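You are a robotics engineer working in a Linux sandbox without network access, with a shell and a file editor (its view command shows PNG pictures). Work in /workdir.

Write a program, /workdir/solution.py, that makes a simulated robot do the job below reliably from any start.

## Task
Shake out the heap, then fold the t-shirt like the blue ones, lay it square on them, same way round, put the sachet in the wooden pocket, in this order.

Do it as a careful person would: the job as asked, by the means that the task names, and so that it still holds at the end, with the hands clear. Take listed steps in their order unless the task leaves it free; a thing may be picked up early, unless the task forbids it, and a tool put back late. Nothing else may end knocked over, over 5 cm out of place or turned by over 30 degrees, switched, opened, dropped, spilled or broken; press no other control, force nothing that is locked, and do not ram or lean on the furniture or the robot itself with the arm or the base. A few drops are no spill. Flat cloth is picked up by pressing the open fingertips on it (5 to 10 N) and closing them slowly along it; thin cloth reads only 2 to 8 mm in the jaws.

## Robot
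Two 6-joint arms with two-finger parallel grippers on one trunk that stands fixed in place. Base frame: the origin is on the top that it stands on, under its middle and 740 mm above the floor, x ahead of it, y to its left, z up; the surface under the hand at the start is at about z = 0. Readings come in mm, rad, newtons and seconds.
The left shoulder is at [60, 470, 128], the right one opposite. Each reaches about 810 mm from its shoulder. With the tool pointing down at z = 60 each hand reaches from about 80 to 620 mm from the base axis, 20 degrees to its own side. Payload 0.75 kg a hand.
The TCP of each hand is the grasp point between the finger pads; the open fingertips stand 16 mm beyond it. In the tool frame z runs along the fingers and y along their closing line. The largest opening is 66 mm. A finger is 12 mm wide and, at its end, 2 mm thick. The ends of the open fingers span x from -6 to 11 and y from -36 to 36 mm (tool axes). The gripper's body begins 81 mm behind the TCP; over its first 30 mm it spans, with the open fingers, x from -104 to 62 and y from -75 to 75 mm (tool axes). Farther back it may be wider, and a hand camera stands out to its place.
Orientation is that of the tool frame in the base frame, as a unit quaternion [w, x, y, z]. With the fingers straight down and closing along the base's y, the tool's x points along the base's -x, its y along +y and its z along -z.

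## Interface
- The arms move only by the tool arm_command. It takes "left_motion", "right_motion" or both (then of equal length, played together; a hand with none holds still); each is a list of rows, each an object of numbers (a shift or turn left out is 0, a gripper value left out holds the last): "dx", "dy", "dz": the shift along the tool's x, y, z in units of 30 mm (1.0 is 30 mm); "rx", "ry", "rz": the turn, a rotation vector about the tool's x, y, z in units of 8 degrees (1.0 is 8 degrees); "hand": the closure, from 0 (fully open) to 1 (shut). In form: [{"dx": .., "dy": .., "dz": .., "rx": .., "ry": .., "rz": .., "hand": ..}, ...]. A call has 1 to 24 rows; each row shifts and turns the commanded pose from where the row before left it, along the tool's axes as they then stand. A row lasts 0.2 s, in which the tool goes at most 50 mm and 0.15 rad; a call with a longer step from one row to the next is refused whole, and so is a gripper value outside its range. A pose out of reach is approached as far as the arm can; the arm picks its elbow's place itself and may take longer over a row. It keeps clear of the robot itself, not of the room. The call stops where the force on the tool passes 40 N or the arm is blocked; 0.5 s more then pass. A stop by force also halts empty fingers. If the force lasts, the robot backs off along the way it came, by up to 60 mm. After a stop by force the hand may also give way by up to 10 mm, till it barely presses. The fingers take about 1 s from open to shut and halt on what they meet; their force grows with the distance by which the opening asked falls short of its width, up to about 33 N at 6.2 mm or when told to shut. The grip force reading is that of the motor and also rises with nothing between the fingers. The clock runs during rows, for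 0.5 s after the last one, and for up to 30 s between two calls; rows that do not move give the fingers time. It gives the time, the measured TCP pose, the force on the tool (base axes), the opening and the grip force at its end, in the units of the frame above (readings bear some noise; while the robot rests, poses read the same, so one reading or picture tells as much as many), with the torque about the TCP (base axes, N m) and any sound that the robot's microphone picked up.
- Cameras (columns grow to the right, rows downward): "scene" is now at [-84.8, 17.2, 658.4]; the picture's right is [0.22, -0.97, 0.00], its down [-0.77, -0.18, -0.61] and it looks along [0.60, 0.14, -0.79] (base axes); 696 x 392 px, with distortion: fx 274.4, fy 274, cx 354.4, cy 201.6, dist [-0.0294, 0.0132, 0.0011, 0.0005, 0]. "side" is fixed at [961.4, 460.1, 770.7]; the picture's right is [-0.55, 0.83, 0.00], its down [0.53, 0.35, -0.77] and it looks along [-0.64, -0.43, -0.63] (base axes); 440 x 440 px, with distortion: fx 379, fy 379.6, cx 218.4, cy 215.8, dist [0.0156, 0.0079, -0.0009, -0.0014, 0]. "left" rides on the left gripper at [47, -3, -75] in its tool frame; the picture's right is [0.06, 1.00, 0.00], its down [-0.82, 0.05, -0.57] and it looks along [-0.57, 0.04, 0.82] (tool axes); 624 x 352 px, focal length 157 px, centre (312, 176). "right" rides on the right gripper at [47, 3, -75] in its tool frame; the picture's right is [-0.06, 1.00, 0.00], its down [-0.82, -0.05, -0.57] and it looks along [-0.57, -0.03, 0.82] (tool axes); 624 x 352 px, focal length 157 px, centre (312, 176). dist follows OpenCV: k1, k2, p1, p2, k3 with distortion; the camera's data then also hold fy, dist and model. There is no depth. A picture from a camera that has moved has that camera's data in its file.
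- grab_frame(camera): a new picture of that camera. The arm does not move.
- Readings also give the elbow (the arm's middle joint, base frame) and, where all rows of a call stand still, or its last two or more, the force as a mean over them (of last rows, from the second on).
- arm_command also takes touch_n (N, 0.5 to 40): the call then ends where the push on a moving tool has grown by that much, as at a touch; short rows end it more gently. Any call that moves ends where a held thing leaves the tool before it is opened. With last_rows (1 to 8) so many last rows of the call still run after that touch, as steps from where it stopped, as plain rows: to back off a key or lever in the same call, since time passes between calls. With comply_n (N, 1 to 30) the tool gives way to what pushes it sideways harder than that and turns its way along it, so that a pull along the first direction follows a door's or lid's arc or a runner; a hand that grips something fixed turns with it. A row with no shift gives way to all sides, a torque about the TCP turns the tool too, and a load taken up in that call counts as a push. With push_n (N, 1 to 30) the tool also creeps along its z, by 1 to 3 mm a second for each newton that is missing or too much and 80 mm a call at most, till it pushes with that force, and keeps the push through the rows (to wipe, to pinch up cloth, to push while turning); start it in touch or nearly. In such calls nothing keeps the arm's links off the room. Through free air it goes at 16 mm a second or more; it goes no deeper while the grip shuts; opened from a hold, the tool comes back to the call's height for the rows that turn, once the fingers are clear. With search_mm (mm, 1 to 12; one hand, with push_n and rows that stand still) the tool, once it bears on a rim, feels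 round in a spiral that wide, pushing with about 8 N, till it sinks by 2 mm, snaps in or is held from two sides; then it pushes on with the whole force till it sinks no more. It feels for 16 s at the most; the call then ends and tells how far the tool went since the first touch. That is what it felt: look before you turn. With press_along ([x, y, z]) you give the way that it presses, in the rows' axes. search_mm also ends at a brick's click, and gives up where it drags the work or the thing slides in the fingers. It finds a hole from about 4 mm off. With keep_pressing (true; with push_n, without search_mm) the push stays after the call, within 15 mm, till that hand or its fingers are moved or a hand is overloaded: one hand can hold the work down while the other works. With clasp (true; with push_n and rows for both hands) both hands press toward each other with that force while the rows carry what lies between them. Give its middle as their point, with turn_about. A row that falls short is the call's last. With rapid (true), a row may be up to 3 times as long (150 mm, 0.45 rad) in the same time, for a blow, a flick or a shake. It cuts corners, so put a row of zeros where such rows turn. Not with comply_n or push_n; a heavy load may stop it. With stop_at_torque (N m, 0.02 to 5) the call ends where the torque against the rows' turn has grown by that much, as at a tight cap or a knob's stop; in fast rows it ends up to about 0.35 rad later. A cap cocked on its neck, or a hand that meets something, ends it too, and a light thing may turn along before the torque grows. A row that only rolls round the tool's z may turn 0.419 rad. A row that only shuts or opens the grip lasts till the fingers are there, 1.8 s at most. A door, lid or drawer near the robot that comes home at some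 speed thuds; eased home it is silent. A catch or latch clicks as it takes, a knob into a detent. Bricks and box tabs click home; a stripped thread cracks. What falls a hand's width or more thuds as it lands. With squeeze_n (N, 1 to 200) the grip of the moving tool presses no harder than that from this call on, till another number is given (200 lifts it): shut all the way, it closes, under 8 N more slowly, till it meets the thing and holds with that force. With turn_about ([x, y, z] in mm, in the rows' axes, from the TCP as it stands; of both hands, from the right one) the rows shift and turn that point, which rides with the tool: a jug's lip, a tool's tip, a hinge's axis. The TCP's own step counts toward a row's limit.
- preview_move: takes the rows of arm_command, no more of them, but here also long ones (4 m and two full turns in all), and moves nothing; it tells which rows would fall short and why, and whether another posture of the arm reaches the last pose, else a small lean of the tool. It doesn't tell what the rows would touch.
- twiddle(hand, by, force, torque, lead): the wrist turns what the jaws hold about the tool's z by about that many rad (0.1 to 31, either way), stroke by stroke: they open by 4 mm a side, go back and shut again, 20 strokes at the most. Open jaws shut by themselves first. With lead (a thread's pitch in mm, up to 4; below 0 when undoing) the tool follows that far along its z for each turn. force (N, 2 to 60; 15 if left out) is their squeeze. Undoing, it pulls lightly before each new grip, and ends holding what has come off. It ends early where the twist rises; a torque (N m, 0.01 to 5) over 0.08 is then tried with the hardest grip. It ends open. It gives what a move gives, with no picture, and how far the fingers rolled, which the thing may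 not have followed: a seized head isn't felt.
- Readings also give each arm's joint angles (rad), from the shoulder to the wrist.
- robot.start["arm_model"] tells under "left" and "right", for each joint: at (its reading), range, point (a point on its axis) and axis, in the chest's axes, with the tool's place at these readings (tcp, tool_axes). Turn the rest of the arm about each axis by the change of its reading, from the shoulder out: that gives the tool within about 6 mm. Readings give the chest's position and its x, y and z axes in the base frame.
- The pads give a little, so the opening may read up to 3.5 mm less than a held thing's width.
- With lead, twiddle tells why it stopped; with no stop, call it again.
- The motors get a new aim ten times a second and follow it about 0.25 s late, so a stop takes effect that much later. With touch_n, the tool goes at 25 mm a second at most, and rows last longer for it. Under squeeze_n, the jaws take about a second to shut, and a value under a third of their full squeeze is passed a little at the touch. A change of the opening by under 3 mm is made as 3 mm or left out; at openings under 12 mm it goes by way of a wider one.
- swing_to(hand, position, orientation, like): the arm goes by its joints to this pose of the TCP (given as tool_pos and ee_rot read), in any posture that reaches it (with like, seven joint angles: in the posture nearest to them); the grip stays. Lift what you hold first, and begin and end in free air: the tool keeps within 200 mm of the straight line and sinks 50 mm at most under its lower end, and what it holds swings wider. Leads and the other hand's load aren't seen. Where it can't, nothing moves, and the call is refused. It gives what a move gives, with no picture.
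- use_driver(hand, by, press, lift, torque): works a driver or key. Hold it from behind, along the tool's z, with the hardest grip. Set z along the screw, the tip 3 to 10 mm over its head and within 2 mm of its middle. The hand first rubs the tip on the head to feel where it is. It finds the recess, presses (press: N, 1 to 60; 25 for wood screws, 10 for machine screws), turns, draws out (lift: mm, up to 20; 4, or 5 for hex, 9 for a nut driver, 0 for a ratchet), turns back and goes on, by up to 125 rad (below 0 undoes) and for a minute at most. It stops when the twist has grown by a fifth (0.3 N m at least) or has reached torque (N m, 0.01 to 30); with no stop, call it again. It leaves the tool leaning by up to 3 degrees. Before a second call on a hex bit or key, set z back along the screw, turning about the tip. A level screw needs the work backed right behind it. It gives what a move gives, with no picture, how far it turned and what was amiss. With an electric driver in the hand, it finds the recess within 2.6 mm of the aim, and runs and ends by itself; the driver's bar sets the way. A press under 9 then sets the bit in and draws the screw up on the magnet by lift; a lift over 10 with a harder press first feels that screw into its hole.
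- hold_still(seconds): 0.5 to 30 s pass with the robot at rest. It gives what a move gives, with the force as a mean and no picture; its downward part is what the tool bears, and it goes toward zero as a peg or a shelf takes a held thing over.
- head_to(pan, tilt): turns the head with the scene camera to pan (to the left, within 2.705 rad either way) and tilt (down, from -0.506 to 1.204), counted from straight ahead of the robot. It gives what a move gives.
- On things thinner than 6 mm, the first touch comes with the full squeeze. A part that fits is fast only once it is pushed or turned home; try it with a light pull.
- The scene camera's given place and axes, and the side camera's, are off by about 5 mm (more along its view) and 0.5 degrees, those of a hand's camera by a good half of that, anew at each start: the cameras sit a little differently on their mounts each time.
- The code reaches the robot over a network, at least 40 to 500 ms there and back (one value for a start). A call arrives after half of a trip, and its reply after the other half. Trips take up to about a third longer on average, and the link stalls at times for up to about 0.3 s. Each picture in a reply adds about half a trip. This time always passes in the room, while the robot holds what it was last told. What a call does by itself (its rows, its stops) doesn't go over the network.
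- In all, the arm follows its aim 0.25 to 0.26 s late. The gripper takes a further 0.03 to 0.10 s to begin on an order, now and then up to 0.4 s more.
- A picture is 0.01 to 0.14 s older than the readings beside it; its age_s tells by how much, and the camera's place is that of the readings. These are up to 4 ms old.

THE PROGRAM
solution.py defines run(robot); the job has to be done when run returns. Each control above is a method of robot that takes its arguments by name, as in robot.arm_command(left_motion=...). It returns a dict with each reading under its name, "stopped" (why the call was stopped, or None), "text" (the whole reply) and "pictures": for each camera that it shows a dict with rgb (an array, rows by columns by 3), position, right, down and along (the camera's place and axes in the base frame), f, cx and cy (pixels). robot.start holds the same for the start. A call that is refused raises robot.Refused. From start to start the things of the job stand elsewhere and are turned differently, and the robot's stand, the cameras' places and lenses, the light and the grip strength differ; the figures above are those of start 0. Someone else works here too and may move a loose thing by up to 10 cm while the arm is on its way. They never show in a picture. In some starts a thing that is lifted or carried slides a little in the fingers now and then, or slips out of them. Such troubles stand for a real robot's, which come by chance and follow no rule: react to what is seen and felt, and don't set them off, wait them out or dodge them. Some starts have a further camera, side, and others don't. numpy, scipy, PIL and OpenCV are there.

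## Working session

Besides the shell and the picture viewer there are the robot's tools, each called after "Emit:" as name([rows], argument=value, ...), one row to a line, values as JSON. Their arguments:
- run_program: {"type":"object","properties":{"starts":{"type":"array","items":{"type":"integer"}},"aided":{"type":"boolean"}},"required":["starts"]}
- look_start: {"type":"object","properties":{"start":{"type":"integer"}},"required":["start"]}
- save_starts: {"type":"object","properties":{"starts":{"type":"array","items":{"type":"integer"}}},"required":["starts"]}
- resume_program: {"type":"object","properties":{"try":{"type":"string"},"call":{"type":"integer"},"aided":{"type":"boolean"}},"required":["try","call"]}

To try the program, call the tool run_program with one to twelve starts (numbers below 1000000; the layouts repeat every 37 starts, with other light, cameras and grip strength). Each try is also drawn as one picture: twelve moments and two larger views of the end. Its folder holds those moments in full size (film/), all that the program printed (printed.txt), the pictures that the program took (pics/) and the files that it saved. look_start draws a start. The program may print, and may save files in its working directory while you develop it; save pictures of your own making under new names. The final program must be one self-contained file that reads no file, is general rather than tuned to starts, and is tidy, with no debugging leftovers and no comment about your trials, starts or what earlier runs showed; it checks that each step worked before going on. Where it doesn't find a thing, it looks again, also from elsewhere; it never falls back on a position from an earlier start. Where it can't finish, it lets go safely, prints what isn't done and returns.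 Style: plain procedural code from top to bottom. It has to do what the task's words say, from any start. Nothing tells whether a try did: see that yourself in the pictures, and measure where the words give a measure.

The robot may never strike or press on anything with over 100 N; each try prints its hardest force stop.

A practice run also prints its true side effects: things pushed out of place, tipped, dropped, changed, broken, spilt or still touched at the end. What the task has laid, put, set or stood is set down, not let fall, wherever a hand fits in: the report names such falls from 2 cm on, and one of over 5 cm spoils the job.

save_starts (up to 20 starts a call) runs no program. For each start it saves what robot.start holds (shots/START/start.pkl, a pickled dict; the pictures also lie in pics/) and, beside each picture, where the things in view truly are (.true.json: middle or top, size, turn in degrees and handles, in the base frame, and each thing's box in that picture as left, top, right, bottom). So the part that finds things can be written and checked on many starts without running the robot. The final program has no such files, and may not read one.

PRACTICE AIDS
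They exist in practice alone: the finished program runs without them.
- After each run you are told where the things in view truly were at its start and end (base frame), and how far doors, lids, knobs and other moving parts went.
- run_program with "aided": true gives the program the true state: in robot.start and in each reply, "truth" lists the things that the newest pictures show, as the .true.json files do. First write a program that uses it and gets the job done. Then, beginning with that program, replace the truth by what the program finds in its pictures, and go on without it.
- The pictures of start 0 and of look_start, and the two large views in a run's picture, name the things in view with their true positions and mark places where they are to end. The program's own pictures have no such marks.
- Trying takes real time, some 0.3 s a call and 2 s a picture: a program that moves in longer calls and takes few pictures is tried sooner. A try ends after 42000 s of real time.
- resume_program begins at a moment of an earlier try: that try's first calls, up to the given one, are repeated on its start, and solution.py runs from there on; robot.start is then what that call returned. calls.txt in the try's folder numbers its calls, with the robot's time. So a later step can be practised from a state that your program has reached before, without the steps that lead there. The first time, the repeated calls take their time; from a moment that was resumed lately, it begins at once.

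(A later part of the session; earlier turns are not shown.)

```bash
cd /workdir/runs; for s in 112 113 114 115 116 117; do echo "=========== $s"; grep -E "MISHAP|MISSED|STOPPED|on pile|   off |half|packet|strip|shake out|^end|not found|reset|forced|stretched|hem span| w=" 027_start$s/log.txt | grep -v -B0 "g=0\.[0-9]$" | sed -E 's/np.float64//g; s/ +([lr]) tip=.* w=([0-9.]+) g=.*/@\1\2/' | awk '/^@/{printf " %s",$0; next}{printf "\n%s",substr($0,1,215)}' ; echo; done
```

```text
=========== 112

== 3.3 shake out [None] hem 17.4 area 29840.0 print False
-- @l2.3 @r3.3
   stretched 221
== 30.1 shake out [None, 'spread'] hem 1.7 area 110252.0 print True
-- @l2.4 @r2.1
   hem span 130 of 153
== 56.8 shake out [None, 'spread', 'hem'] hem 2.3 area 144996.0 print False
-- @r24.4 @l2.3 @r2.4
-- @l2.3 @r2.4
== 108.6 strip [341.8 -71.3  -8.4] [-207.  228.] [(20, 81, 80), (60, 81, 82), (100, 83, 81), (140, 82, 81), (180, 78, 81), (220, 77, 80), (260, 77, 77), (300, 75, 71), (340, 70, 71), (380, 65, 73)]
   STOPPED 113.8 None ['left hand out of reach, approached as far as the arm can: row 3 (row 3: joint 2 at its end (1 is at the shoulder); short by 5.0 mm and 0.0 rad)']
-- @l1.6 @r3.3
   MISSED ['left']
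   STOPPED 124.0 None ['left hand out of reach, approached as far as the arm can: row 2 (row 2: joint 2 at its end (1 is at the shoulder); short by 3.0 mm and 0.07 rad)']
   STOPPED 124.9 None ['left hand out of reach, approached as far as the arm can: row 1 (row 1: joint 2 at its end (1 is at the shoulder); short by 5.0 mm and 0.192 rad)']
   MISHAP RuntimeError: a place is out of reach
-- @r3.3
   STOPPED 127.4 stopped in row 2 (left hand): the force on the tool passed its limit at 40 N (the readings are from after the stop); the commanded pose is now the measured one []
   reset left [-2.  1. -3.] [0.236, -0.934, 0.0, 2.128, 0.072, 1.606, -0.183]
   reset right [-2. -1. -3.] [0.251, -0.934, 0.0, 2.129, 0.061, 1.604, -0.169]
== 132.4 packet [427. 401.] [-201.  228.]
== 132.4 strip [346.5 -74.6  -9.3] [-206.  224.] [(20, 79, 82), (60, 80, 82), (100, 82, 81), (140, 82, 81), (180, 81, 80), (220, 81, 80), (260, 80, 79), (300, 78, 76), (340, 74, 77), (380, 66, 77)]
-- @l4.7 @r3.6 @l4.4 @r3.5
== 154.6 packet [237. 213.] [-189.   54.] @l6.1
   MISHAP RuntimeError: the t-shirt is not where it was seen
-- @l6.3
== 190.0 shake out [None] hem 6.9 area 38484.0 print True
-- @l4.5 @r2.4
   STOPPED 205.2 stopped in row 12 (right hand): the held thing left the tool; the commanded pose is now the measured one []
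   MISHAP RuntimeError: stopped in row 12 (right hand): the held thing left the tool; the commanded pose is now the measured one @l3.5 @r0.0
   reset left [-1.  0. -4.] [0.25, -0.923, 0.0, 2.128, 0.065, 1.602, -0.175]
   reset right [-0. -0. -3.] [0.246, -0.92, 0.0, 2.122, 0.066, 1.606, -0.18]
== 219.2 shake out [None, 'put down'] hem 12.9 area 33756.0 print False
-- @l3.9 @r2.9
   stretched 174.03174471977886
== 242.8 shake out [None, 'put down', 'spread'] hem 6.2 area 81100.0 print False
-- @l2.1 @r2.4
   hem span 109 of 150
== 269.5 shake out [None, 'put down', 'spread', 'hem'] hem 1.1 area 111096.0 print True
-- @l5.2 @r2.1
   stretched 203
== 303.6 shake out [None, 'put down', 'spread', 'hem', 'spread'] hem 8.1 area 87372.0 print False
-- @l4.0 @r3.6
    move, held = 'spread', spread_heap(cam, shirt, ends, half)
=========== 113

== 3.1 shake out [None] hem 18.3 area 29160.0 print False
-- @l2.8 @r2.4
   stretched 203
== 29.4 shake out [None, 'spread'] hem 1.8 area 96344.0 print False
-- @l31.5 @l2.8 @r2.4
   hem span 140 of 151
== 59.6 shake out [None, 'spread', 'hem'] hem 3.2 area 139468.0 print False
-- @l24.8
-- @l2.4 @r2.4
-- @l3.1 @r1.8
== 106.5 strip [336.4 -53.6  -0.6] [-210.  223.] [(20, 82, 84), (60, 84, 86), (100, 87, 86), (140, 85, 83), (180, 83, 82), (220, 82, 82), (260, 80, 82), (300, 81, 81), (340, 79, 77), (380, 75, 80)]
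-- @l2.4 @r2.1 @l2.4 @r1.8
== 128.2 packet [224. 228.] [-176.   61.] @l5.9
-- @l40.2 @l6.6 @r6.3
   half [117.  91.] frame [269.1 -39.1   0.4] grips {'left': array([84., 44.]), 'right': array([ 80., -44.])} @l6.6 @r5.9
   off [ 1. -9.]
== 168.9 on pile: near far left left right right [  8.  -1.  -4. -12.   7.   2.] @l5.9 @r41.6
   STOPPED 196.2 stopped in row 9 (right hand): the force on the tool changed by as much as was asked; the commanded pose now lies on the row's line, as far along as the tool got [] @r41.6
   reset right [-1. -0. -0.] [0.253, -0.93, 0.0, 2.119, 0.061, 1.604, -0.173] @l41.6
   STOPPED 220.7 stopped in row 6 (left hand): the force on the tool changed by as much as was asked; the commanded pose now lies on the row's line, as far along as the tool got [] @l41.6
   reset left [ 0.  0. -1.] [0.258, -0.916, 0.0, 2.114, 0.058, 1.611, -0.164]
end 225.6
=========== 114

== 3.4 shake out [None] hem 9.1 area 30480.0 print False
-- @l2.9 @r1.7
   MISSED ['right']
-- @r2.7
   stretched 203
== 41.6 shake out [None, 'spread'] hem 1.8 area 103660.0 print True
-- @l31.1 @l2.3 @r2.0
   hem span 141 of 151
== 69.2 shake out [None, 'spread', 'hem'] hem 2.4 area 139616.0 print False
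-- @l25.4
-- @l2.1 @r2.1
-- @l1.8 @r2.6
== 123.9 strip [336.7 -58.3  -1.4] [-209.  229.] [(20, 86, 84), (60, 87, 87), (100, 88, 89), (140, 85, 88), (180, 84, 85), (220, 84, 82), (260, 83, 81), (300, 82, 80), (340, 81, 81), (380, 76, 82)]
-- @l2.0 @r2.3 @l1.8 @r2.0
== 147.1 packet [216. 238.] [-187.   58.] @l5.7
-- @l6.2 @r6.2
   half [117.  98.] frame [261.7 -51.2  -4.5] grips {'left': array([86., 44.]), 'right': array([ 80., -44.])} @l6.2 @r5.9
   off [-3. -4.]
== 193.2 on pile: near far left left right right [16. -2.  8. -3. 22. -1.] @l5.7 @r41.7 @r41.6 @l41.5
   STOPPED 252.1 stopped in row 9 (left hand): the force on the tool changed by as much as was asked; the commanded pose now lies on the row's line, as far along as the tool got [] @l41.5
   reset left [ 0.  0. -2.] [0.25, -0.916, 0.0, 2.117, 0.065, 1.609, -0.171]
end 257.2
=========== 115

== 3.3 shake out [None] hem 11.1 area 29140.0 print False
-- @l3.8 @r2.3
   stretched 221
== 34.6 shake out [None, 'spread'] hem 2.0 area 105744.0 print False
-- @l2.7 @r2.3
   hem span 136 of 150
== 59.9 shake out [None, 'spread', 'hem'] hem 2.5 area 147148.0 print False @l24.7
-- @l2.3 @r2.3
-- @l27.7 @r27.7 @l1.9 @r2.3
== 117.8 strip [339.3 -46.    2.1] [-209.  227.] [(20, 89, 81), (60, 90, 85), (100, 88, 90), (140, 87, 90), (180, 86, 87), (220, 86, 85), (260, 84, 82), (300, 83, 81), (340, 79, 79), (380, 74, 80)]
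-- @l3.0 @r1.9 @l2.3 @r1.1
== 142.7 packet [216. 220.] [-159.   71.] @l5.7
   MISHAP RuntimeError: the t-shirt is not where it was seen
-- @l5.7
== 175.8 shake out [None] hem 9.2 area 41032.0 print True
-- @l4.9 @r3.0
   STOPPED 190.6 stopped in row 13 (left hand): the held thing left the tool; the commanded pose is now the measured one []
   MISHAP RuntimeError: stopped in row 13 (left hand): the held thing left the tool; the commanded pose is now the measured one
-- @r2.7
   reset right [-3. -0. -3.] [0.26, -0.932, 0.0, 2.126, 0.059, 1.606, -0.162]
   reset left [-0. -1. -1.] [0.25, -0.925, 0.0, 2.117, 0.068, 1.604, -0.171]
== 205.2 shake out [None, 'put down'] hem 13.3 area 44620.0 print False
-- @l3.0 @r6.1
   stretched 185.66916678975863
== 235.0 shake out [None, 'put down', 'spread'] hem 7.0 area 72208.0 print False
-- @l2.3 @r4.2
   hem span 95 of 123
== 267.7 shake out [None, 'put down', 'spread', 'hem'] hem 5.4 area 127560.0 print False
-- @l3.0 @r2.3
   hem span 107 of 123
== 299.8 shake out [None, 'put down', 'spread', 'hem', 'hem'] hem 5.5 area 107092.0 print False
-- @l2.7 @r4.9
   stretched 203
    move, held = 'spread', spread_heap(cam, shirt, ends, half)
=========== 116

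== 3.9 shake out [None] hem 13.1 area 29164.0 print False
-- @l2.9 @r5.1
   stretched 185
== 35.4 shake out [None, 'spread'] hem 2.9 area 81424.0 print False
-- @l2.9 @r2.1
   hem span 124 of 139
== 65.3 shake out [None, 'spread', 'hem'] hem 3.0 area 137208.0 print False
-- @l24.5
-- @l2.2 @r2.1
   MISHAP RuntimeError: the t-shirt is not where it was seen
--
   MISHAP RuntimeError: the t-shirt is not where it was seen
--
   MISHAP RuntimeError: the t-shirt is not where it was seen
--
   MISHAP RuntimeError: a side of the t-shirt does not stay folded
--
== 117.2 shake out [None] hem 13.7 area 109788.0 print False
-- @l3.5 @r3.7
   stretched 203
== 151.2 shake out [None, 'spread'] hem 8.4 area 96004.0 print False
-- @l7.4 @r2.2
   stretched 203
== 180.2 shake out [None, 'spread', 'spread'] hem 2.2 area 104856.0 print False
   MISHAP RuntimeError: the t-shirt is not where it was seen
--
== 187.6 shake out [None, 'spread', 'spread', 'mishap'] hem 2.2 area 104872.0 print False
   MISHAP RuntimeError: the t-shirt is not where it was seen
--
== 195.1 shake out [None, 'spread', 'spread', 'mishap', 'mishap'] hem 2.2 area 104840.0 print False
-- @l7.2 @r3.8
   stretched 203
== 229.0 shake out [None, 'spread', 'spread', 'mishap', 'mishap', 'spread'] hem 9.8 area 79536.0 print False
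-- @l3.7 @r3.4
   stretched 203
== 263.5 shake out [None, 'spread', 'spread', 'mishap', 'mishap', 'spread', 'spread'] hem 1.1 area 102248.0 print False
   MISHAP RuntimeError: the t-shirt is not where it was seen
--
== 271.4 shake out [None, 'spread', 'spread', 'mishap', 'mishap', 'spread', 'spread', 'mishap'] hem 1.0 area 102236.0 print False
   MISHAP RuntimeError: the t-shirt is not where it was seen
--
== 278.7 shake out [None, 'spread', 'spread', 'mishap', 'mishap', 'spread', 'spread', 'mishap', 'mishap'] hem 1.0 area 102256.0 print False
-- @l2.1 @r1.9
   stretched 221
== 308.3 shake out [None, 'spread', 'spread', 'mishap', 'mishap', 'spread', 'spread', 'mishap', 'mishap', 'spread'] hem 7.7 area 100952.0 print False
   MISHAP RuntimeError: the t-shirt is not where it was seen
--
== 315.7 shake out [None, 'spread', 'spread', 'mishap', 'mishap', 'spread', 'spread', 'mishap', 'mishap', 'spread', 'mishap'] hem 7.7 area 100908.0 print False
   MISHAP RuntimeError: the t-shirt is not where it was seen
--
== 322.9 shake out [None, 'spread', 'spread', 'mishap', 'mishap', 'spread', 'spread', 'mishap', 'mishap', 'spread', 'mishap', 'mishap'] hem 7.7 area 100960.0 print False
    move, held = 'spread', spread_heap(cam, shirt, ends, half)
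=========== 117

== 3.4 shake out [None] hem 18.2 area 29080.0 print False
-- @l2.0 @r2.5
   stretched 221
== 30.0 shake out [None, 'spread'] hem 1.6 area 108332.0 print False
-- @l3.2 @r2.2
   hem span 142 of 152
== 57.0 shake out [None, 'spread', 'hem'] hem 3.8 area 144280.0 print False @l24.5
-- @r24.5 @l2.2 @r2.0
-- @l1.6 @r3.4
== 106.8 strip [297.7 -49.2   1.3] [-210.  227.] [(20, 82, 85), (60, 83, 82), (100, 84, 81), (140, 79, 80), (180, 80, 80), (220, 79, 79), (260, 76, 76), (300, 79, 75), (340, 86, 76), (380, 65, 79)]
-- @l3.2 @r2.3 @l3.2 @r2.3
== 128.8 packet [214. 238.] [-151.   88.] @l5.8
-- @l5.0 @r5.8
   half [118.  89.] frame [259.7 -35.5   3. ] grips {'left': array([80., 44.]), 'right': array([ 74., -44.])} @l4.7 @r5.4
   off [-18.  -0.]
== 171.6 on pile: near far left left right right [14.  8. 12. -0.  6.  5.] @l5.8 @r41.6
   STOPPED 202.5 stopped in row 9 (right hand): the force on the tool changed by as much as was asked; the commanded pose now lies on the row's line, as far along as the tool got [] @r41.6
   reset right [ 1. -0.  0.] [0.237, -0.918, 0.0, 2.112, 0.07, 1.607, -0.182] @l41.6
   STOPPED 228.1 stopped in row 8 (left hand): the force on the tool changed by as much as was asked; the commanded pose now lies on the row's line, as far along as the tool got [] @l41.6
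   reset left [-1.  0. -4.] [0.243, -0.918, 0.0, 2.124, 0.07, 1.607, -0.178]
   not found sachet (0, 1.0)
   not found sachet (0.4, 0.9)
   not found sachet (-0.4, 0.9)
end 241.1
```

```bash
cd /workdir; ls; ls runs | tail -40; wc -l src/*.py; nproc; free -g
```

```text
__pycache__
build.sh
dev
pics
runs
shots
solution.py
src
src_020
src_021
src_023
src_025
src_027
src_C
start0
view
021_start1
021_start13
021_start15
021_start17
021_start24
021_start29
021_start3
021_start31
021_start4
021_start5
021_start6
021_start9
022_start3
023_start3
024_start3
025_start100
025_start101
025_start102
025_start103
025_start104
025_start105
025_start106
025_start107
025_start108
025_start109
025_start110
025_start111
026_start0
027_start112
027_start113
027_start114
027_start115
027_start116
027_start117
027_start118
027_start119
027_start120
027_start121
027_start139
027_start141
  353 src/a_head.py
  419 src/b_vision.py
  740 src/c_steps.py
   13 src/x_exp.py
   29 src/x_short.py
   58 src/z_dev.py
    3 src/z_var.py
 1615 total
2
               total        used        free      shared  buff/cache   available
Mem:               3           0           3           0           0           3
Swap:              0           0           0
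```

```bash
cd /workdir; cat src/a_head.py
```

```text
"""Shake out a t-shirt, fold it, lay it on its pile and put the sachet in the wooden pocket.

Both hands spread the heap, take the shirt by its hem, shake it and lay it out front down. They fold in its sides and
carry the shoulders over the hem. Only one arm reaches the pile, so the board under it is slid nearer while both hands
lift the folded shirt onto the pile, and is then slid back. The sachet comes last.

Lengths are in mm and headings in degrees. A frame is (x, y, heading) on the table; in it, u runs along the heading
and v to its left. A hand's place is that of its fingertips. A step that fails raises RuntimeError with the reason.
"""
import re
from contextlib import suppress

import cv2
import numpy as np
from numpy.linalg import norm
from scipy import ndimage, optimize
from scipy.spatial.transform import Rotation

HANDS = ('left', 'right')
SIDE = {'left': 1, 'right': -1}
SHOULDER = {'left': np.array([60., 470., 128.]), 'right': np.array([60., -470., 128.])}
UPPER_ARM, FOREARM, WRIST_TO_TIP, TCP_TO_TIP = 305.9, 300., 216., 16.
FULL_OPENING = 66.
FAST = 95.                                  # mm a row, in free air
SHORTFALL = r'(left|right) hand out of reach.*?\(row (\d+).*?short by ([\d.]+) mm and ([\d.]+) rad'

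SHIRT_WIDTH = 316.
PILE = np.array([229., 189.])
PILE_TOP = 50.
BOARD = np.array([340., 230.])
BOARD_TOP, POCKET_FLOOR = 6., 8.
BOARD_MIDDLE, PILE_MIDDLE = 129., 177.      # how far these lie beyond the middle of the pocket

HEM_GRIP = 17., 21., 72.                    # grips on corners: how far in from the end and the side, and how slanting
SHOULDER_GRIP = 31., 19., 40.
FOLD_BITE, FOLD_SPAN = 31., 44.             # grips on the last fold: how far in from it, and how far off the middle
FOLD_TILTS = 20, 44                         # the hands lean apart there to clear each other
WAIST_LINE, CUFF_LINE = 84., 70.            # how far off the middle the sides are folded
PAST_HEM = 20.                              # how far the shoulders are carried past the hem, to give the pile's length
CUFF = np.array([290., 232.])               # where a cuff is on the flat shirt, from the middle of the hem

CELL = 2.                                   # the grid on which the table is seen from above
ORIGIN = np.array([-100., -700.])
GRID = np.stack(np.meshgrid(np.arange(-100, 880, CELL), np.arange(-700, 700, CELL)), -1)

S = {}                                      # the robot, its newest readings, its orders and what it has learnt


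# Geometry

def vec(*values):
    return np.array(values, float)


def unit(v):
    return v / max(norm(v), 1e-9)


def perp(v):
    return vec(-v[1], v[0])


def along(degrees):
    return vec(np.cos(np.radians(degrees)), np.sin(np.radians(degrees)))


def heading(v):
    return float(np.degrees(np.arctan2(v[1], v[0])))


def on_level(xy, z):
    xy = np.asarray(xy, float)[..., :2]
    return np.concatenate([xy, np.full(xy.shape[:-1] + (1,), float(z))], -1)


def place(points, frame):
    """Points given in a frame, on the table."""
    points = np.asarray(points, float)
    return frame[:2] + points[..., :1] * along(frame[2]) + points[..., 1:2] * perp(along(frame[2]))


def to_frame(points, frame):
    return (points[..., :2] - frame[:2]) @ np.column_stack([along(frame[2]), perp(along(frame[2]))])


def spot(frame, hand, u, v):
    """The point u along a frame and v out to this hand's side of it."""
    return place((u, v * SIDE[hand]), frame)


def outward(frame, hand):
    return perp(along(frame[2])) * SIDE[hand]


def rotation(vector):
    return Rotation.from_rotvec(vector).as_matrix()


def turn_from(a, b):
    return Rotation.from_matrix(a.T @ b).as_rotvec()


def blend(a, b, share):
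    return a @ rotation(share * turn_from(a, b))


def tipped(R, toward, degrees):
    """The orientation R with its fingers swung toward a heading."""
    return rotation(on_level(perp(along(toward)), 0) * -np.radians(degrees)) @ R


def facing(head, tilt=0.):
    """A hand whose fingers close across that heading and lean that far toward it."""
    return tipped(np.column_stack([on_level(-along(head), 0), on_level(perp(along(head)), 0), (0, 0, -1)]), head, tilt)


# What the arms reach

def bearing(hand, p):
    return heading(p[:2] - SHOULDER[hand][:2])


def distance(hand, p):
    return norm(p[..., :2] - SHOULDER[hand][:2], axis=-1)


def joints(hand, p, R):
    """The joint angles with the elbow up, or None if the arm is too short."""
    wrist = p - WRIST_TO_TIP * R[:, 2] - SHOULDER[hand]
    bend = (wrist @ wrist - UPPER_ARM ** 2 - FOREARM ** 2) / (2 * UPPER_ARM * FOREARM)
    if abs(bend) > 1:
        return None
    pan, elbow = np.arctan2(wrist[1], wrist[0]), np.arccos(bend)
    lean = np.arctan2(norm(wrist[:2]), wrist[2]) - np.arctan2(FOREARM * np.sin(elbow), UPPER_ARM + FOREARM * bend)
    M = (rotation((0, 0, pan)) @ rotation((0, lean + elbow, 0))).T @ R
    return vec(pan, lean - 0.197, elbow + 0.197, np.arctan2(M[1, 2], M[0, 2]), np.arccos(np.clip(M[2, 2], -1, 1)),
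               np.arctan2(M[2, 1], -M[2, 0]))


def reaches(hand, p, R):
    q = joints(hand, p, R)
    return q is not None and (q[1:] > (-1.7, 0.72, -2.8, 0.15, -2.95)).all() \
        and (q[1:] < (1.17, 2.9, 2.8, 2.12, 2.95)).all()


def leaning(hand, points, head, wish=0, pitch=(0, 0), most=56):
    """A hand with that heading, tilted as nearly as wished as lets it reach all the points."""
    for tilt in sorted(range(0, most + 1, 2), key=lambda tilt: max(tilt - wish, 3 * (wish - tilt))):
        R = tipped(facing(head, tilt), *pitch)
        if all(reaches(hand, p, R) for p in points):
            break
    else: log('   no reach', hand, np.round(points))  #dev
    return R


def laying(hand, frame, yaw, tilt, pitch):
    """A hand that holds a near corner of cloth which lies along the frame."""
    return tipped(facing(frame[2] - (90 + yaw) * SIDE[hand], tilt), frame[2] - yaw * SIDE[hand], pitch)


def point(xy, z, R, closed=None, pace=None):
    """A waypoint; without a closure the fingers stay as they are."""
    return on_level(xy, z), R, closed, pace


def way(hand, xy, z, R, closed=None, pace=None):
    """A waypoint, tilted away from the shoulder or even drawn toward it if the arm needs that."""
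    outwards = bearing(hand, xy)
    poses = ((on_level(xy[:2] - nearer * along(outwards), z), tipped(R, outwards, tilt))
             for nearer in range(0, 60, 6) for tilt in range(0, 80, 2))
    return *next((pose for pose in poses if reaches(hand, *pose)), (on_level(xy, z), R)), closed, pace


def aloft(hand, xy, z, tilt):
    """A waypoint with the hand pointing away from its shoulder."""
    return point(xy, z, leaning(hand, [on_level(xy, z)], bearing(hand, xy), tilt, most=88))


def raised(hand, z, pace=None):
    p, R = S['aim'][hand]
    return way(hand, p, max(p[2], z), R, None, pace)


def parked(hand, x=200, y=420):
    return point((x, y * SIDE[hand]), 265, facing(-25 * SIDE[hand], 20), None, FAST)


# Moving

def measured(hand):
    w, x, y, z = S['reading'][hand + '_ee_rot']
    R = Rotation.from_quat([x, y, z, w]).as_matrix()
    return S['reading'][hand + '_tool_pos'] + TCP_TO_TIP * R[:, 2], R


def aim(hand):
    return S['aim'][hand][0]


def lag(hand):
    """Where the soft arm has got to, less where it was sent."""
    return measured(hand)[0] - aim(hand)


def force(hand):
    return vec(*S['reading'][hand + '_force'])


def opening(hand):
    return S['reading'][hand + '_gripper_width']


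def holds(hand):
    return S['closed'][hand] == 1 and opening(hand) > 0.35


def closure(mm):
    return float(np.clip(1 - mm / FULL_OPENING, 0, 1))


def rows_for(hand, path):
    """The rows that lead a hand through a list of (place, orientation, closure), and whether they are rapid."""
    rows, rapid = [], False
    for p, R, closed in path:
        p0, R0 = S['aim'][hand]
        shift, turn = R0.T @ (p - p0 - TCP_TO_TIP * (R - R0)[:, 2]), turn_from(R0, R)
        rapid = rapid or norm(shift) > 49.5 or norm(turn) > 0.148
        values = *shift / 30, *np.degrees(turn) / 8, closed
        rows.append(dict(zip(('dx', 'dy', 'dz', 'rx', 'ry', 'rz', 'hand'), map(float, values))))
        S['aim'][hand], S['closed'][hand] = (p, R), closed
    return rows, rapid


def play(paths, **options):
    """Play the hands' paths together; gives the reason if they were cut short. A row may fall a little short."""
    count, done = max(map(len, paths.values())), 0
    paths = {hand: (path + path[-1:] * count)[:count] for hand, path in paths.items()}
    while done < count:
        call = dict(options)
        for hand, path in paths.items():
            call[hand + '_motion'], rapid = rows_for(hand, path[done:done + 24])
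            if rapid:
                call['rapid'] = True
            if S['told'][hand] != S['squeeze']:
                call['squeeze_n'] = S['told'][hand] = S['squeeze']
        S['reading'] = S['robot'].arm_command(**call)
        stopped, text = S['reading']['stopped'], S['reading']['text']
        if not stopped and 'out of reach' not in text:
            done += 24
            continue
        log('   STOPPED', S['reading']['time_s'], stopped, [l for l in text.splitlines() if 'out of reach' in l])  #dev
        S['aim'].update({hand: measured(hand) for hand in paths})
        S['adrift'].update(paths)
        short = {hand: vec(*map(float, figures)) for hand, *figures in re.findall(SHORTFALL, text)}
        if stopped or not short:
            return stopped or 'a place is out of reach'
        done += int(min(row for row, _, _ in short.values()))
        for hand, path in paths.items():
            (p, R, _), (q, Q), (_, mm, angle) = path[done - 1], measured(hand), short.get(hand, (0, 0, 0))
            S['aim'][hand] = p + mm * unit(q - p), R @ rotation(angle * unit(turn_from(R, Q)))
        if any(mm > 15 or angle > 0.15 for _, mm, angle in short.values()):
            return 'a place is out of reach'
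    return None


def wrist_turn(hand, a, b):
    """The turn from waypoint a to b, the long way round where the short one passes the wrist's stop."""
    turn, qa, qb = turn_from(a[1], b[1]), joints(hand, *a[:2]), joints(hand, *b[:2])
    if qa is not None and qb is not None and abs(turn[2]) > 1 and abs(qb[5] - qa[5] - turn[2]) > 4:
        return turn * (1 - 2 * np.pi / norm(turn))
    return turn


def route(ways, pace=45., spin=0.14):
    """Cut equally long lists of waypoints into rows, so that the hands pass them together."""
    now = {hand: (*S['aim'][hand], S['closed'][hand]) for hand in ways}
    paths = {hand: [] for hand in ways}
    for leg in zip(*ways.values()):
        step = min(goal[3] or pace for goal in leg)
        goals = {hand: (p, R, now[hand][2] if closed is None else closed) for hand, (p, R, closed, _) in zip(ways, leg)}
        [log('   unreachable?', h, np.round(g[0]), joints(h, *g[:2])) for h, g in goals.items() if not reaches(h, *g[:2])]  #dev
        turns = {hand: wrist_turn(hand, now[hand], goals[hand]) for hand in ways}
        count = int(np.ceil(max(1, *(norm(goals[hand][0] - now[hand][0]) / step for hand in ways),
                                *(norm(turn) / spin / max(1, step / 50) for turn in turns.values()))))
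        for hand, (p, _, closed) in goals.items():
            p0, R0, _ = now[hand]
            paths[hand] += [(p0 + (p - p0) * k, R0 @ rotation(turns[hand] * k), closed)
                            for k in np.arange(1, count + 1) / count]
        now = goals
    return paths


def insist(trouble):
    if trouble:
        raise RuntimeError(trouble)


def go(ways, pace=45., spin=0.14):
    insist(play(route(ways, pace, spin)))


def carry(ways, pace=45.):
    """Move hands that hold something, and check that they still do."""
    go(ways, pace)
    insist(not all(map(holds, ways)) and 'a hand lost what it held')


def set_fingers(hands, closed, rows=1):
    play({hand: [(*S['aim'][hand], k) for k in np.linspace(S['closed'][hand], closed, rows + 1)[1:]] for hand in hands})


def park(hands, *where):
    """Take open hands up and out of the picture."""
    for _ in range(3):
        if not play(route({hand: [raised(hand, 150, FAST), parked(hand, *where)] for hand in hands})):
            return


def reset_aims():
    """Rows count from the last order, which a stop leaves uncertain; a swing of the parked hand makes it known."""
    robot = S['robot']
    for hand in [hand for hand in S['adrift'] if aim(hand)[2] > 200]:
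        p, R = parked(hand)[:2]
        with suppress(robot.Refused):
            S['reading'] = robot.swing_to(hand=hand, position=(p - TCP_TO_TIP * R[:, 2]).tolist(),
                                          orientation=np.roll(Rotation.from_matrix(R).as_quat(), 1).tolist(),
                                          like=list(map(float, robot.start[hand + '_joint angles'])))
            S['aim'][hand] = measured(hand) if S['reading']['stopped'] else (p, R)
            log('   reset', hand, np.round(lag(hand)), S['reading'][hand + '_joint angles'])  #dev
        S['adrift'].remove(hand)


def let_go(hands, width=24, sweep=None):
    """Open the fingers, draw them out of the cloth by sweep, and park."""
    first, ways = {}, {}
    for hand in hands:
        p, R = S['aim'][hand]
        first[hand] = [(p, R, closure(max(14, opening(hand) + 8) if sweep else width))]
        q = p[:2] + (sweep[hand] if sweep else 0)
        ways[hand] = [way(hand, q, p[2] + 8, R, closure(width), 14), way(hand, q, p[2] + 45, R, None, 30),
                      way(hand, q - 25 * along(bearing(hand, q)), max(125, p[2] + 60), R, None, FAST), parked(hand)]
    if play({hand: first[hand] + rest for hand, rest in route(ways).items()}):
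        park(hands)


def shake(times):
    paths = {}
    for hand in HANDS:
        p, R = S['aim'][hand]
        paths[hand] = ([(p - (0, 0, 80), R, 1.)] * 2 + [(p, R, 1.)] * 2) * times
    insist(play(paths))
```

```bash
cd /workdir; cat src/b_vision.py
```

```text
# Pictures, seen from above

def picture(camera):
    return S['robot'].grab_frame(camera=camera)['pictures'][camera]


def project(cam, points):
    d = points - cam['position']
    depth = d @ cam['along']
    x, y = d @ cam['right'] / depth, d @ cam['down'] / depth
    k1, k2, p1, p2, k3 = cam.get('dist', [0] * 5)
    r2 = x * x + y * y
    gain = 1 + r2 * (k1 + r2 * (k2 + r2 * k3))
    u = cam['cx'] + cam['f'] * (x * gain + 2 * p1 * x * y + p2 * (r2 + 2 * x * x))
    v = cam['cy'] + cam.get('fy', cam['f']) * (y * gain + p1 * (r2 + 2 * y * y) + 2 * p2 * x * y)
    return np.where((depth > 0.3 * norm(d, axis=-1))[..., None], np.stack([u, v], -1), -9).astype(np.float32)


def plan_view(cam, z):
    rgb = cv2.GaussianBlur(cam['rgb'].astype(np.float32), (0, 0), 0.6)
    return cv2.remap(rgb, project(cam, on_level(GRID, z)), None, cv2.INTER_LINEAR)


def table_grey(cam):
    """The colour that this picture gives the grey table."""
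    if 'grey' not in cam:
        rgb = plan_view(cam, 0)[(np.abs(GRID[..., 0] - 300) < 220) & (np.abs(GRID[..., 1]) < 520)]
        rgb = rgb[(rgb.min(1) > 45) & (rgb.max(1) < 1.35 * rgb.min(1))]
        enough = len(rgb) > 200
        cam['grey'] = np.median(rgb[rgb[:, 1] >= np.percentile(rgb[:, 1], 35)], 0) if enough else vec(150, 150, 145)
    return cam['grey']


def sort_colours(cam, rgb):
    level = np.log(rgb / table_grey(cam) + 0.02)
    rg, gb, light = level[..., 0] - level[..., 1], level[..., 1] - level[..., 2], np.exp(level.max(-1))
    return {'yellow': (light > 0.16) & (gb > 0.24) & (gb > 2.15 * rg),
            'red': (light > 0.16) & (rg > 0.42) & (gb < 1.2 * rg),
            'purple': (light > 0.16) & (rg > 0.05) & (gb < -0.07) & (rg - gb > 0.17),
            'wood': (light > 0.3) & (rg > 0.07) & (gb > 0.08) & (gb <= 2.15 * rg),
            'blue': (light > 0.3) & (rg < -0.075) & (rg + gb < -0.17),
            'grey': (light > 0.33) & (np.abs(rg + 0.01) < 0.1) & (np.abs(gb) < 0.17),
            'seen': ~grown(light <= 0.03, 4)}


def colours(cam, z):
    """A mask on the grid for each colour, for things at the height z."""
    return sort_colours(cam, plan_view(cam, z))


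def hand_picture(hand):
    """A picture from a hand's camera with its own fingers blacked out."""
    cam = picture(hand)
    row, column = np.indices(cam['rgb'].shape[:2])
    between = np.abs(column - cam['cx']) < 0.77 * opening(hand) - 9 + 0.25 * (row - 143)
    cam['rgb'] = np.maximum(cam['rgb'], 1) * ((row < 134) | (between & (row < 260)))[..., None]
    return cam


# Masks on the grid

def cells(points):
    return (points[..., :2] - ORIGIN) / CELL


def sample(image, points):
    c = cells(points)
    return ndimage.map_coordinates(image.astype(np.float32), [c[..., 1], c[..., 0]], order=1)


def disc(mm):
    return cv2.getStructuringElement(cv2.MORPH_ELLIPSE, (2 * round(mm / CELL) + 1,) * 2)


def grown(mask, mm):
    return cv2.dilate(mask.astype(np.uint8), disc(mm)) > 0


def bridged(mask, mm):
    return cv2.morphologyEx(mask.astype(np.uint8), cv2.MORPH_CLOSE, disc(mm)) > 0


def solid_part(mask, mm):
    return cv2.morphologyEx(mask.astype(np.uint8), cv2.MORPH_OPEN, disc(mm)) > 0


def around(xy, mm):
    return norm(GRID - xy[:2], axis=-1) < mm


def clearance(mask):
    """The distance from the mask, below zero inside it."""
    outside, inside = ndimage.distance_transform_edt(~mask), ndimage.distance_transform_edt(mask)
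    return (outside - inside + np.where(mask, 0.5, -0.5)) * CELL


def blob(mask, least_area, bridge=3):
    """The largest patch of the mask, or None if it is too small."""
    labels, count = ndimage.label(solid_part(bridged(mask, bridge), 4))
    sizes = np.bincount(labels.ravel())[1:]
    if count == 0 or sizes.max() * CELL ** 2 < least_area:
        return None
    return ndimage.binary_fill_holes(labels == 1 + sizes.argmax())


def outline(mask, step=3.):
    """Evenly spaced points round the mask, anticlockwise."""
    contour = max(cv2.findContours(mask.astype(np.uint8), cv2.RETR_EXTERNAL, cv2.CHAIN_APPROX_NONE)[0], key=len)
    ring = contour[:, 0] * CELL + ORIGIN
    if cv2.contourArea(ring.astype(np.float32), True) < 0:
        ring = ring[::-1]
    ring = ndimage.gaussian_filter1d(ring, 1.2, axis=0, mode='wrap')
    ring = np.vstack([ring, ring[:1]])
    walked = np.r_[0, np.cumsum(norm(np.diff(ring, axis=0), axis=1))]
    return np.column_stack([np.interp(np.arange(0, walked[-1], step), walked, ring[:, k]) for k in (0, 1)])


def free_edge(mask, hidden, gap=7):
    """The points of an outline that do not border on what may hide more of the thing."""
    edge = outline(mask)
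    return edge[sample(grown(hidden, gap), edge) < 0.5]


# Finding the table, the board, the pile and the sachet

def prism(corners, bottom, top):
    return np.array([(u, s * v, z) for u, v in corners for s in (-1, 1) for z in (bottom, top)], float)


def fit_solid(cam, edge, z, solid, guesses, spread=3.):
    """The frame in which a convex solid, as the camera draws it on level z, has that edge; and the error."""
    eye = cam['position']

    def misfit(frame):
        drawn = eye[:2] + (place(solid, frame) - eye[:2]) * (z - eye[2]) / (solid[:, 2:] - eye[2])
        hull = drawn[cv2.convexHull(drawn.astype(np.float32), returnPoints=False)[:, 0]]
        sides = np.roll(hull, -1, 0) - hull
        normals = np.c_[sides[:, 1], -sides[:, 0]] / norm(sides, axis=1)[:, None]
        return (edge @ normals.T - (hull * normals).sum(1)).max(1)

    fits = [optimize.least_squares(misfit, guess, loss='cauchy', f_scale=spread, max_nfev=30) for guess in guesses]
    best = min(fits, key=lambda fit: fit.cost)
    return best.x, np.median(np.abs(best.fun))


def find_table(cam):
    c = colours(cam, 0)
    arms = (GRID[..., 0] < 240) & (np.abs(GRID[..., 1]) > 380)
    top = bridged((c['grey'] | c['yellow']) & ~arms, 4)
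    main = blob(solid_part(top, 20), 100000)
    if main is None:
        return None
    pile = blob(c['blue'] & grown(main, 260), 15000)
    if pile is not None:
        main |= grown(pile, 110) & solid_part(top, 10) & (GRID[..., 0] < GRID[main][:, 0].max())
    hull = cv2.convexHull(cells(GRID[main]).round().astype(np.int32))
    return cv2.fillConvexPoly(np.zeros(main.shape, np.uint8), hull, 1) > 0


def find_board(cam, near=None, top='blue'):
    """The board's frame: the middle of its pocket and the heading from there to the pile, whose top has that colour."""
    c = colours(cam, 4)
    wood = c['wood'] & c['seen'] & grown(S['table'], 6)
    if near is None:
        pile = blob(c[top] & grown(S['table'], 60), 15000)
        wood = None if pile is None else blob(wood & around(GRID[pile].mean(0), 300), 3500, 5)
        if wood is None:
            return None
        pocket = GRID[np.unravel_index(clearance(wood).argmin(), wood.shape)]
        near = vec(*pocket, heading(GRID[pile].mean(0) - pocket))
    else:
        wood = blob(wood & around(place((70, 0), near), 290), 3000, 5)
        if wood is None:
            return None
    edge = free_edge(wood, solid_part(c['blue'] | c['yellow'] | c['purple'], 5) | ~c['seen'])
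    edge = edge[sample(grown(solid_part(c['grey'], 3), 10), edge) > 0.5]
    if len(edge) < 40:
        return None
    solid = prism([(BOARD_MIDDLE + s * BOARD[0] / 2, BOARD[1] / 2) for s in (-1, 1)], 0, BOARD_TOP)
    board, error = fit_solid(cam, edge, 4, solid, [near + (0, 0, turn) for turn in (-15, 0, 15)], 2.)
    return board if error < 3 and abs(board[2] - near[2]) < 40 else None


def match_board(cam, near, side):
    """The frame close to near in which the board's edges, at the pocket and on one side, part wood from table."""
    rgb = cv2.GaussianBlur(cam['rgb'].astype(np.float32), (0, 0), 1.)
    warmth = np.log((rgb[..., 0] + 6) / (rgb[..., 2] + 6))
    seen = cv2.erode((cam['rgb'].max(-1) > 0).astype(np.uint8), np.ones((7, 7)))
    end = [(BOARD_MIDDLE - BOARD[0] / 2, s * v, -1, 0) for s in (-1, 1) for v in range(72, 112, 4)]
    flank = [(u, side * BOARD[1] / 2, 0, side) for u in range(-36, 64, 5)]
    marks, normals = np.hsplit(np.array(end + flank, float), 2)
    level = np.where(((to_frame(cam['position'], near) - marks) * normals).sum(1) > 0, 1., BOARD_TOP)
    shifts = np.stack(np.meshgrid(*[np.arange(-30, 31, 1.5)] * 2), -1).reshape(-1, 2)
    best = (-np.inf,)
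    for turn in np.arange(-7.5, 8, 1.5):
        step, visible = 0, 1
        for depth in (-4.5, -1.5, 1.5, 4.5):
            points = shifts[:, None] + place(marks + depth * normals, near + (0, 0, turn))
            pixels = project(cam, np.dstack([points, np.broadcast_to(level, points.shape[:2])]))
            step = step - np.sign(depth) * cv2.remap(warmth, pixels, None, cv2.INTER_LINEAR) / 2
            visible = visible * cv2.remap(seen, pixels, None, cv2.INTER_NEAREST)
        votes = np.tanh(step / 0.35) * visible
        score = votes.sum(1) - 0.002 * (shifts ** 2).sum(1) - 0.02 * turn ** 2
        i = score.argmax()
        if score[i] > best[0]:
            best = score[i], near + (*shifts[i], turn), min(votes[i, :len(end)].sum(), votes[i, len(end):].sum())
    return best[1] if best[2] > 3.5 else None


def find_pile(cam, board):
    """The pile's frame: its middle and the heading from its collars to its far end."""
    usual = vec(*place((PILE_MIDDLE, -2), board), board[2])
    c = colours(cam, 42)
    blue = blob(c['blue'] & around(usual, 230), 25000)
    if blue is None:
        return None
    solid = prism([(110, 78), (100, 89), (-88, 90), (-112, 48)], 40, 43)
    pile, error = fit_solid(cam, free_edge(blue, ~c['seen']), 42, solid, [usual])
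    return pile if error < 4 and norm(pile[:2] - usual[:2]) > 20 else usual


def find_sachet(cam, room):
    c = colours(cam, 11)
    patch = blob(c['purple'] & c['seen'] & room, 700, 9)
    edge = [] if patch is None else free_edge(patch, ~c['seen'], 3)
    if len(edge) < 25:
        return None
    guesses = [vec(*GRID[patch].mean(0), turn) for turn in (0, 45, 90, 135)]
    sachet, error = fit_solid(cam, edge, 11, prism([(-31, 20), (31, 20)], 4, 19), guesses)
    return sachet if error < 4 else None


# Finding and measuring the shirt

def find_shirt(cam, z=4):
    c = colours(cam, z)
    yellow = c['yellow'] & grown(S['table'], 10)
    return blob(yellow | (c['red'] & ~c['wood'] & grown(yellow, 8) & S['table']), 8000)


def shows_print(cam, shirt):
    return (solid_part(colours(cam, 6)['red'], 2) & ~grown(~shirt, 8)).sum() * CELL ** 2 > 250


def far_ends(cam, shirt):
    """The two ends of the heap, the left one first; lengths along the line of sight are partly its height."""
    edge = outline(shirt, 4.)
    sight = unit(edge.mean(0) - cam['position'][:2])
    d = edge[:, None] - edge
    length = np.hypot(0.8 * d @ sight, d @ perp(sight)) * (d[..., 1] > 0.7 * np.abs(d[..., 0]))
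    return edge[list(np.unravel_index(length.argmax(), length.shape))]


def corners(edge, arm=11):
    back, ahead = np.roll(edge, arm, 0) - edge, np.roll(edge, -arm, 0) - edge
    angle = np.degrees(np.arctan2(ahead[:, 0] * back[:, 1] - ahead[:, 1] * back[:, 0], (ahead * back).sum(1))) % 360
    return np.flatnonzero((angle == ndimage.minimum_filter1d(angle, arm, mode='wrap')) & (angle < 140))


def new_ends(shirt, held):
    """The point of the outline farthest from where the shirt was last held, and the end opposite it; left one first."""
    edge = outline(shirt, 4.)
    away = norm(edge[:, None] - held, axis=-1)
    tip = away.sum(1).argmax()
    near = edge[away[:, away[tip].argmax()] < away[:, away[tip].argmax()].min() + 45]
    ends = np.array([edge[tip], near[norm(near - edge[tip], axis=1).argmax()]])
    return ends[np.argsort(-ends[:, 1])]


def find_hem(shirt, shunned=()):
    """The misfit and the two corners of what looks most like the hem; the shirt lies left of the way between them."""
    edge = outline(shirt)
    found = [i for i in corners(edge) if all(norm(edge[i] - p) > 90 for p in shunned)]
    best, steps = (np.inf, None), np.arange(5, 45)
    for i in found:
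        for j in found:
            width, count = norm(edge[j] - edge[i]), (j - i) % len(edge)
            if not 215 < width < 350 or 3 * count > 1.45 * width:
                continue
            across = unit(edge[j] - edge[i])
            bow = np.abs((np.roll(edge, -i, 0)[:count] - edge[i]) @ perp(across)).mean()
            lean = sum(np.abs((edge[(k + sign * steps) % len(edge)] - edge[k]) @ across).mean()
                       for k, sign in ((i, -1), (j, 1)))
            misfit = abs(width - SHIRT_WIDTH + 4) / 20 + bow / 5 + lean / 16
            if misfit < best[0]:
                best = misfit, edge[[i, j]]
    return best


def half_outline(shirt, frame, hand):
    """The outline in a frame, with v counted toward this hand's side."""
    return to_frame(outline(shirt, 2.), frame) * (1, SIDE[hand])


def reach_at(edge, u):
    """How far out such an outline goes at u."""
    return edge[np.abs(edge[:, 0] - u) < 5, 1].max(initial=0)


def side_line(edge, first, last):
    """Offset and slope of the outer edge between two values of u."""
    us = np.arange(first, last, 8.)
    vs = np.array([reach_at(edge, u) for u in us])
    return optimize.least_squares(lambda line: line[0] + line[1] * us - vs, [np.median(vs), 0], loss='soft_l1',
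                                  f_scale=2., x_scale=[1, 0.01]).x


def centred(shirt, frame, first, last):
    """The frame moved onto the line midway between the shirt's sides, and the width there."""
    left, right = (side_line(half_outline(shirt, frame, hand), first, last) for hand in HANDS)
    offset, slope = (left - right) / 2
    width = (left + right) @ (1, (first + last) / 2)
    return vec(*place((0, offset), frame), frame[2] + np.degrees(np.arctan(slope))), width


def ends_at(shirt, frame, v, within):
    """Where the shirt begins and ends along the frame, in a band about v."""
    inside = to_frame(GRID[shirt], frame)
    us = inside[np.abs(inside[:, 1] - v) < within, 0]
    insist(len(us) == 0 and 'the t-shirt has left its place')
    return us.min(), us.max()


def flat_frame(shirt, hem):
    """The frame at the middle of the hem if the shirt lies flat and straight before the robot, else None."""
    frame = vec(*hem.mean(0), heading(perp(hem[1] - hem[0])))
    for _ in range(2):
        frame, width = centred(shirt, frame, 25, 215)
    body = [(u, v) for u in range(15, 400, 6) for v in range(-140, 141, 7) if u < 400 - 0.4 * max(abs(v) - 55, 0)]
    covered = sample(shirt, place(body, frame)).mean()
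    log('   frame', np.round(frame, 1), 'width', round(width), 'cover', round(float(covered), 3))  #dev
    in_reach = 70 < frame[0] < 200 and abs(frame[1]) < 160 and abs(frame[2]) < 20
    return frame if covered > 0.93 and 285 < width < 335 and in_reach else None


def folded_frame(shirt, near):
    """The frame at the middle of the folded shirt, headed about as near is, and half the shirt's length and width."""
    frame, width = centred(shirt, vec(*GRID[shirt].mean(0), near[2]), -70, 90)
    first, last = ends_at(shirt, frame, 0, 70)
    return vec(*place(((first + last) / 2, 0), frame), frame[2]), vec(last - first, width) / 2


def off_pile(cam, pile):
    """How far the folded shirt lies ahead of and left of the pile; its fold is shorter while the fingers hold it."""
    shirt = find_shirt(cam, PILE_TOP + 12)
    insist(shirt is None and 'the t-shirt has left its place')
    return np.clip(to_frame(folded_frame(shirt, pile)[0], pile) + (8, 0), -45, 45)


def edge_along(c, p, out, span):
    """How far from p the yellow ends on the line along out, or None."""
    steps = np.arange(-span, span, 1.)
    line = p + steps[:, None] * out
    yellow, seen = (np.mean([sample(c[name], line + k * perp(out)) for k in (-4, 0, 4)], 0)
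                    for name in ('yellow', 'seen'))
    score = np.cumsum((yellow - 0.5) * seen)
    i = score.argmax()
    return steps[i] if score[i] > 1.5 and score[i] - score[-1] > 1.5 else None


def match_shirt(hand, c, shirt, target):
    """Learn by how much this hand's camera puts the shirt, around target, off the scene camera's."""
    def window(image, middle, size):
        i, j = cells(middle).round().astype(int)
        return np.pad(image.astype(np.float32), size)[j:j + 2 * size + 1, i:i + 2 * size + 1]

    def squares(size):
        k = (np.arange(-size, size + 1, dtype=np.float32) * CELL) ** 2
        return k[:, None] + k

    size, leeway, expected = 55, 14, target + S['offset'][hand]
    weight = window(c['seen'], expected, size) * np.exp(-squares(size) / 5000)
    yellow = window(c['yellow'], expected, size)
    miss = cv2.matchTemplate(window(shirt, target, size + leeway), weight * (1 - 2 * yellow), cv2.TM_CCORR)
    miss += (weight * yellow).sum()
    row, column = np.unravel_index((miss + 0.12 * squares(leeway)).argmin(), miss.shape)
    log('   match', hand, S['offset'][hand] - vec(column - leeway, row - leeway) * CELL, 'miss', round(float(miss[row, column] / weight.sum()), 3))  #dev
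    insist(miss[row, column] > 0.15 * weight.sum() and 'the t-shirt is not where it was seen')
    S['offset'][hand] = S['offset'][hand] - vec(column - leeway, row - leeway) * CELL
    S['offsets'][hand].append(S['offset'][hand])


def usual_offset(hands=HANDS):
    """How far these hands have on average found things from where the scene camera puts them."""
    return np.mean([np.mean(S['offsets'][hand] or [vec(0, 0)], 0) for hand in hands], 0)


# Looking for things

def search(name, find):
    """The scene picture and what find makes of it; the head and the empty arms move until it shows the thing."""
    reset_aims()
    for view, arms in (((0, 1.0), None), ((0.4, 0.9), None), ((-0.4, 0.9), None), ((0, 0.85), (330, 560)),
                       ((0.4, 1.1), None), ((-0.4, 1.1), (260, 300))):
        if arms:
            park(HANDS, *arms)
        if view != S['view']:
            S['view'], S['reading'] = view, S['robot'].head_to(pan=view[0], tilt=view[1])
        cam = picture('scene')
        found = find(cam)
        if found is not None:
            return cam, found
        log('   not found', name, view)  #dev
    raise RuntimeError(f'the {name} is not to be seen')


def look_at_shirt():
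    return search('t-shirt', find_shirt)[1]


def look_at_board():
    def find(cam):
        boards = (find_board(cam, near, top) for near, top in ((S['board'], 'blue'), (None, 'blue'), (None, 'yellow')))
        return next((board for board in boards if board is not None), None)

    S['board'] = search('board', find)[1]
    return S['board']
```

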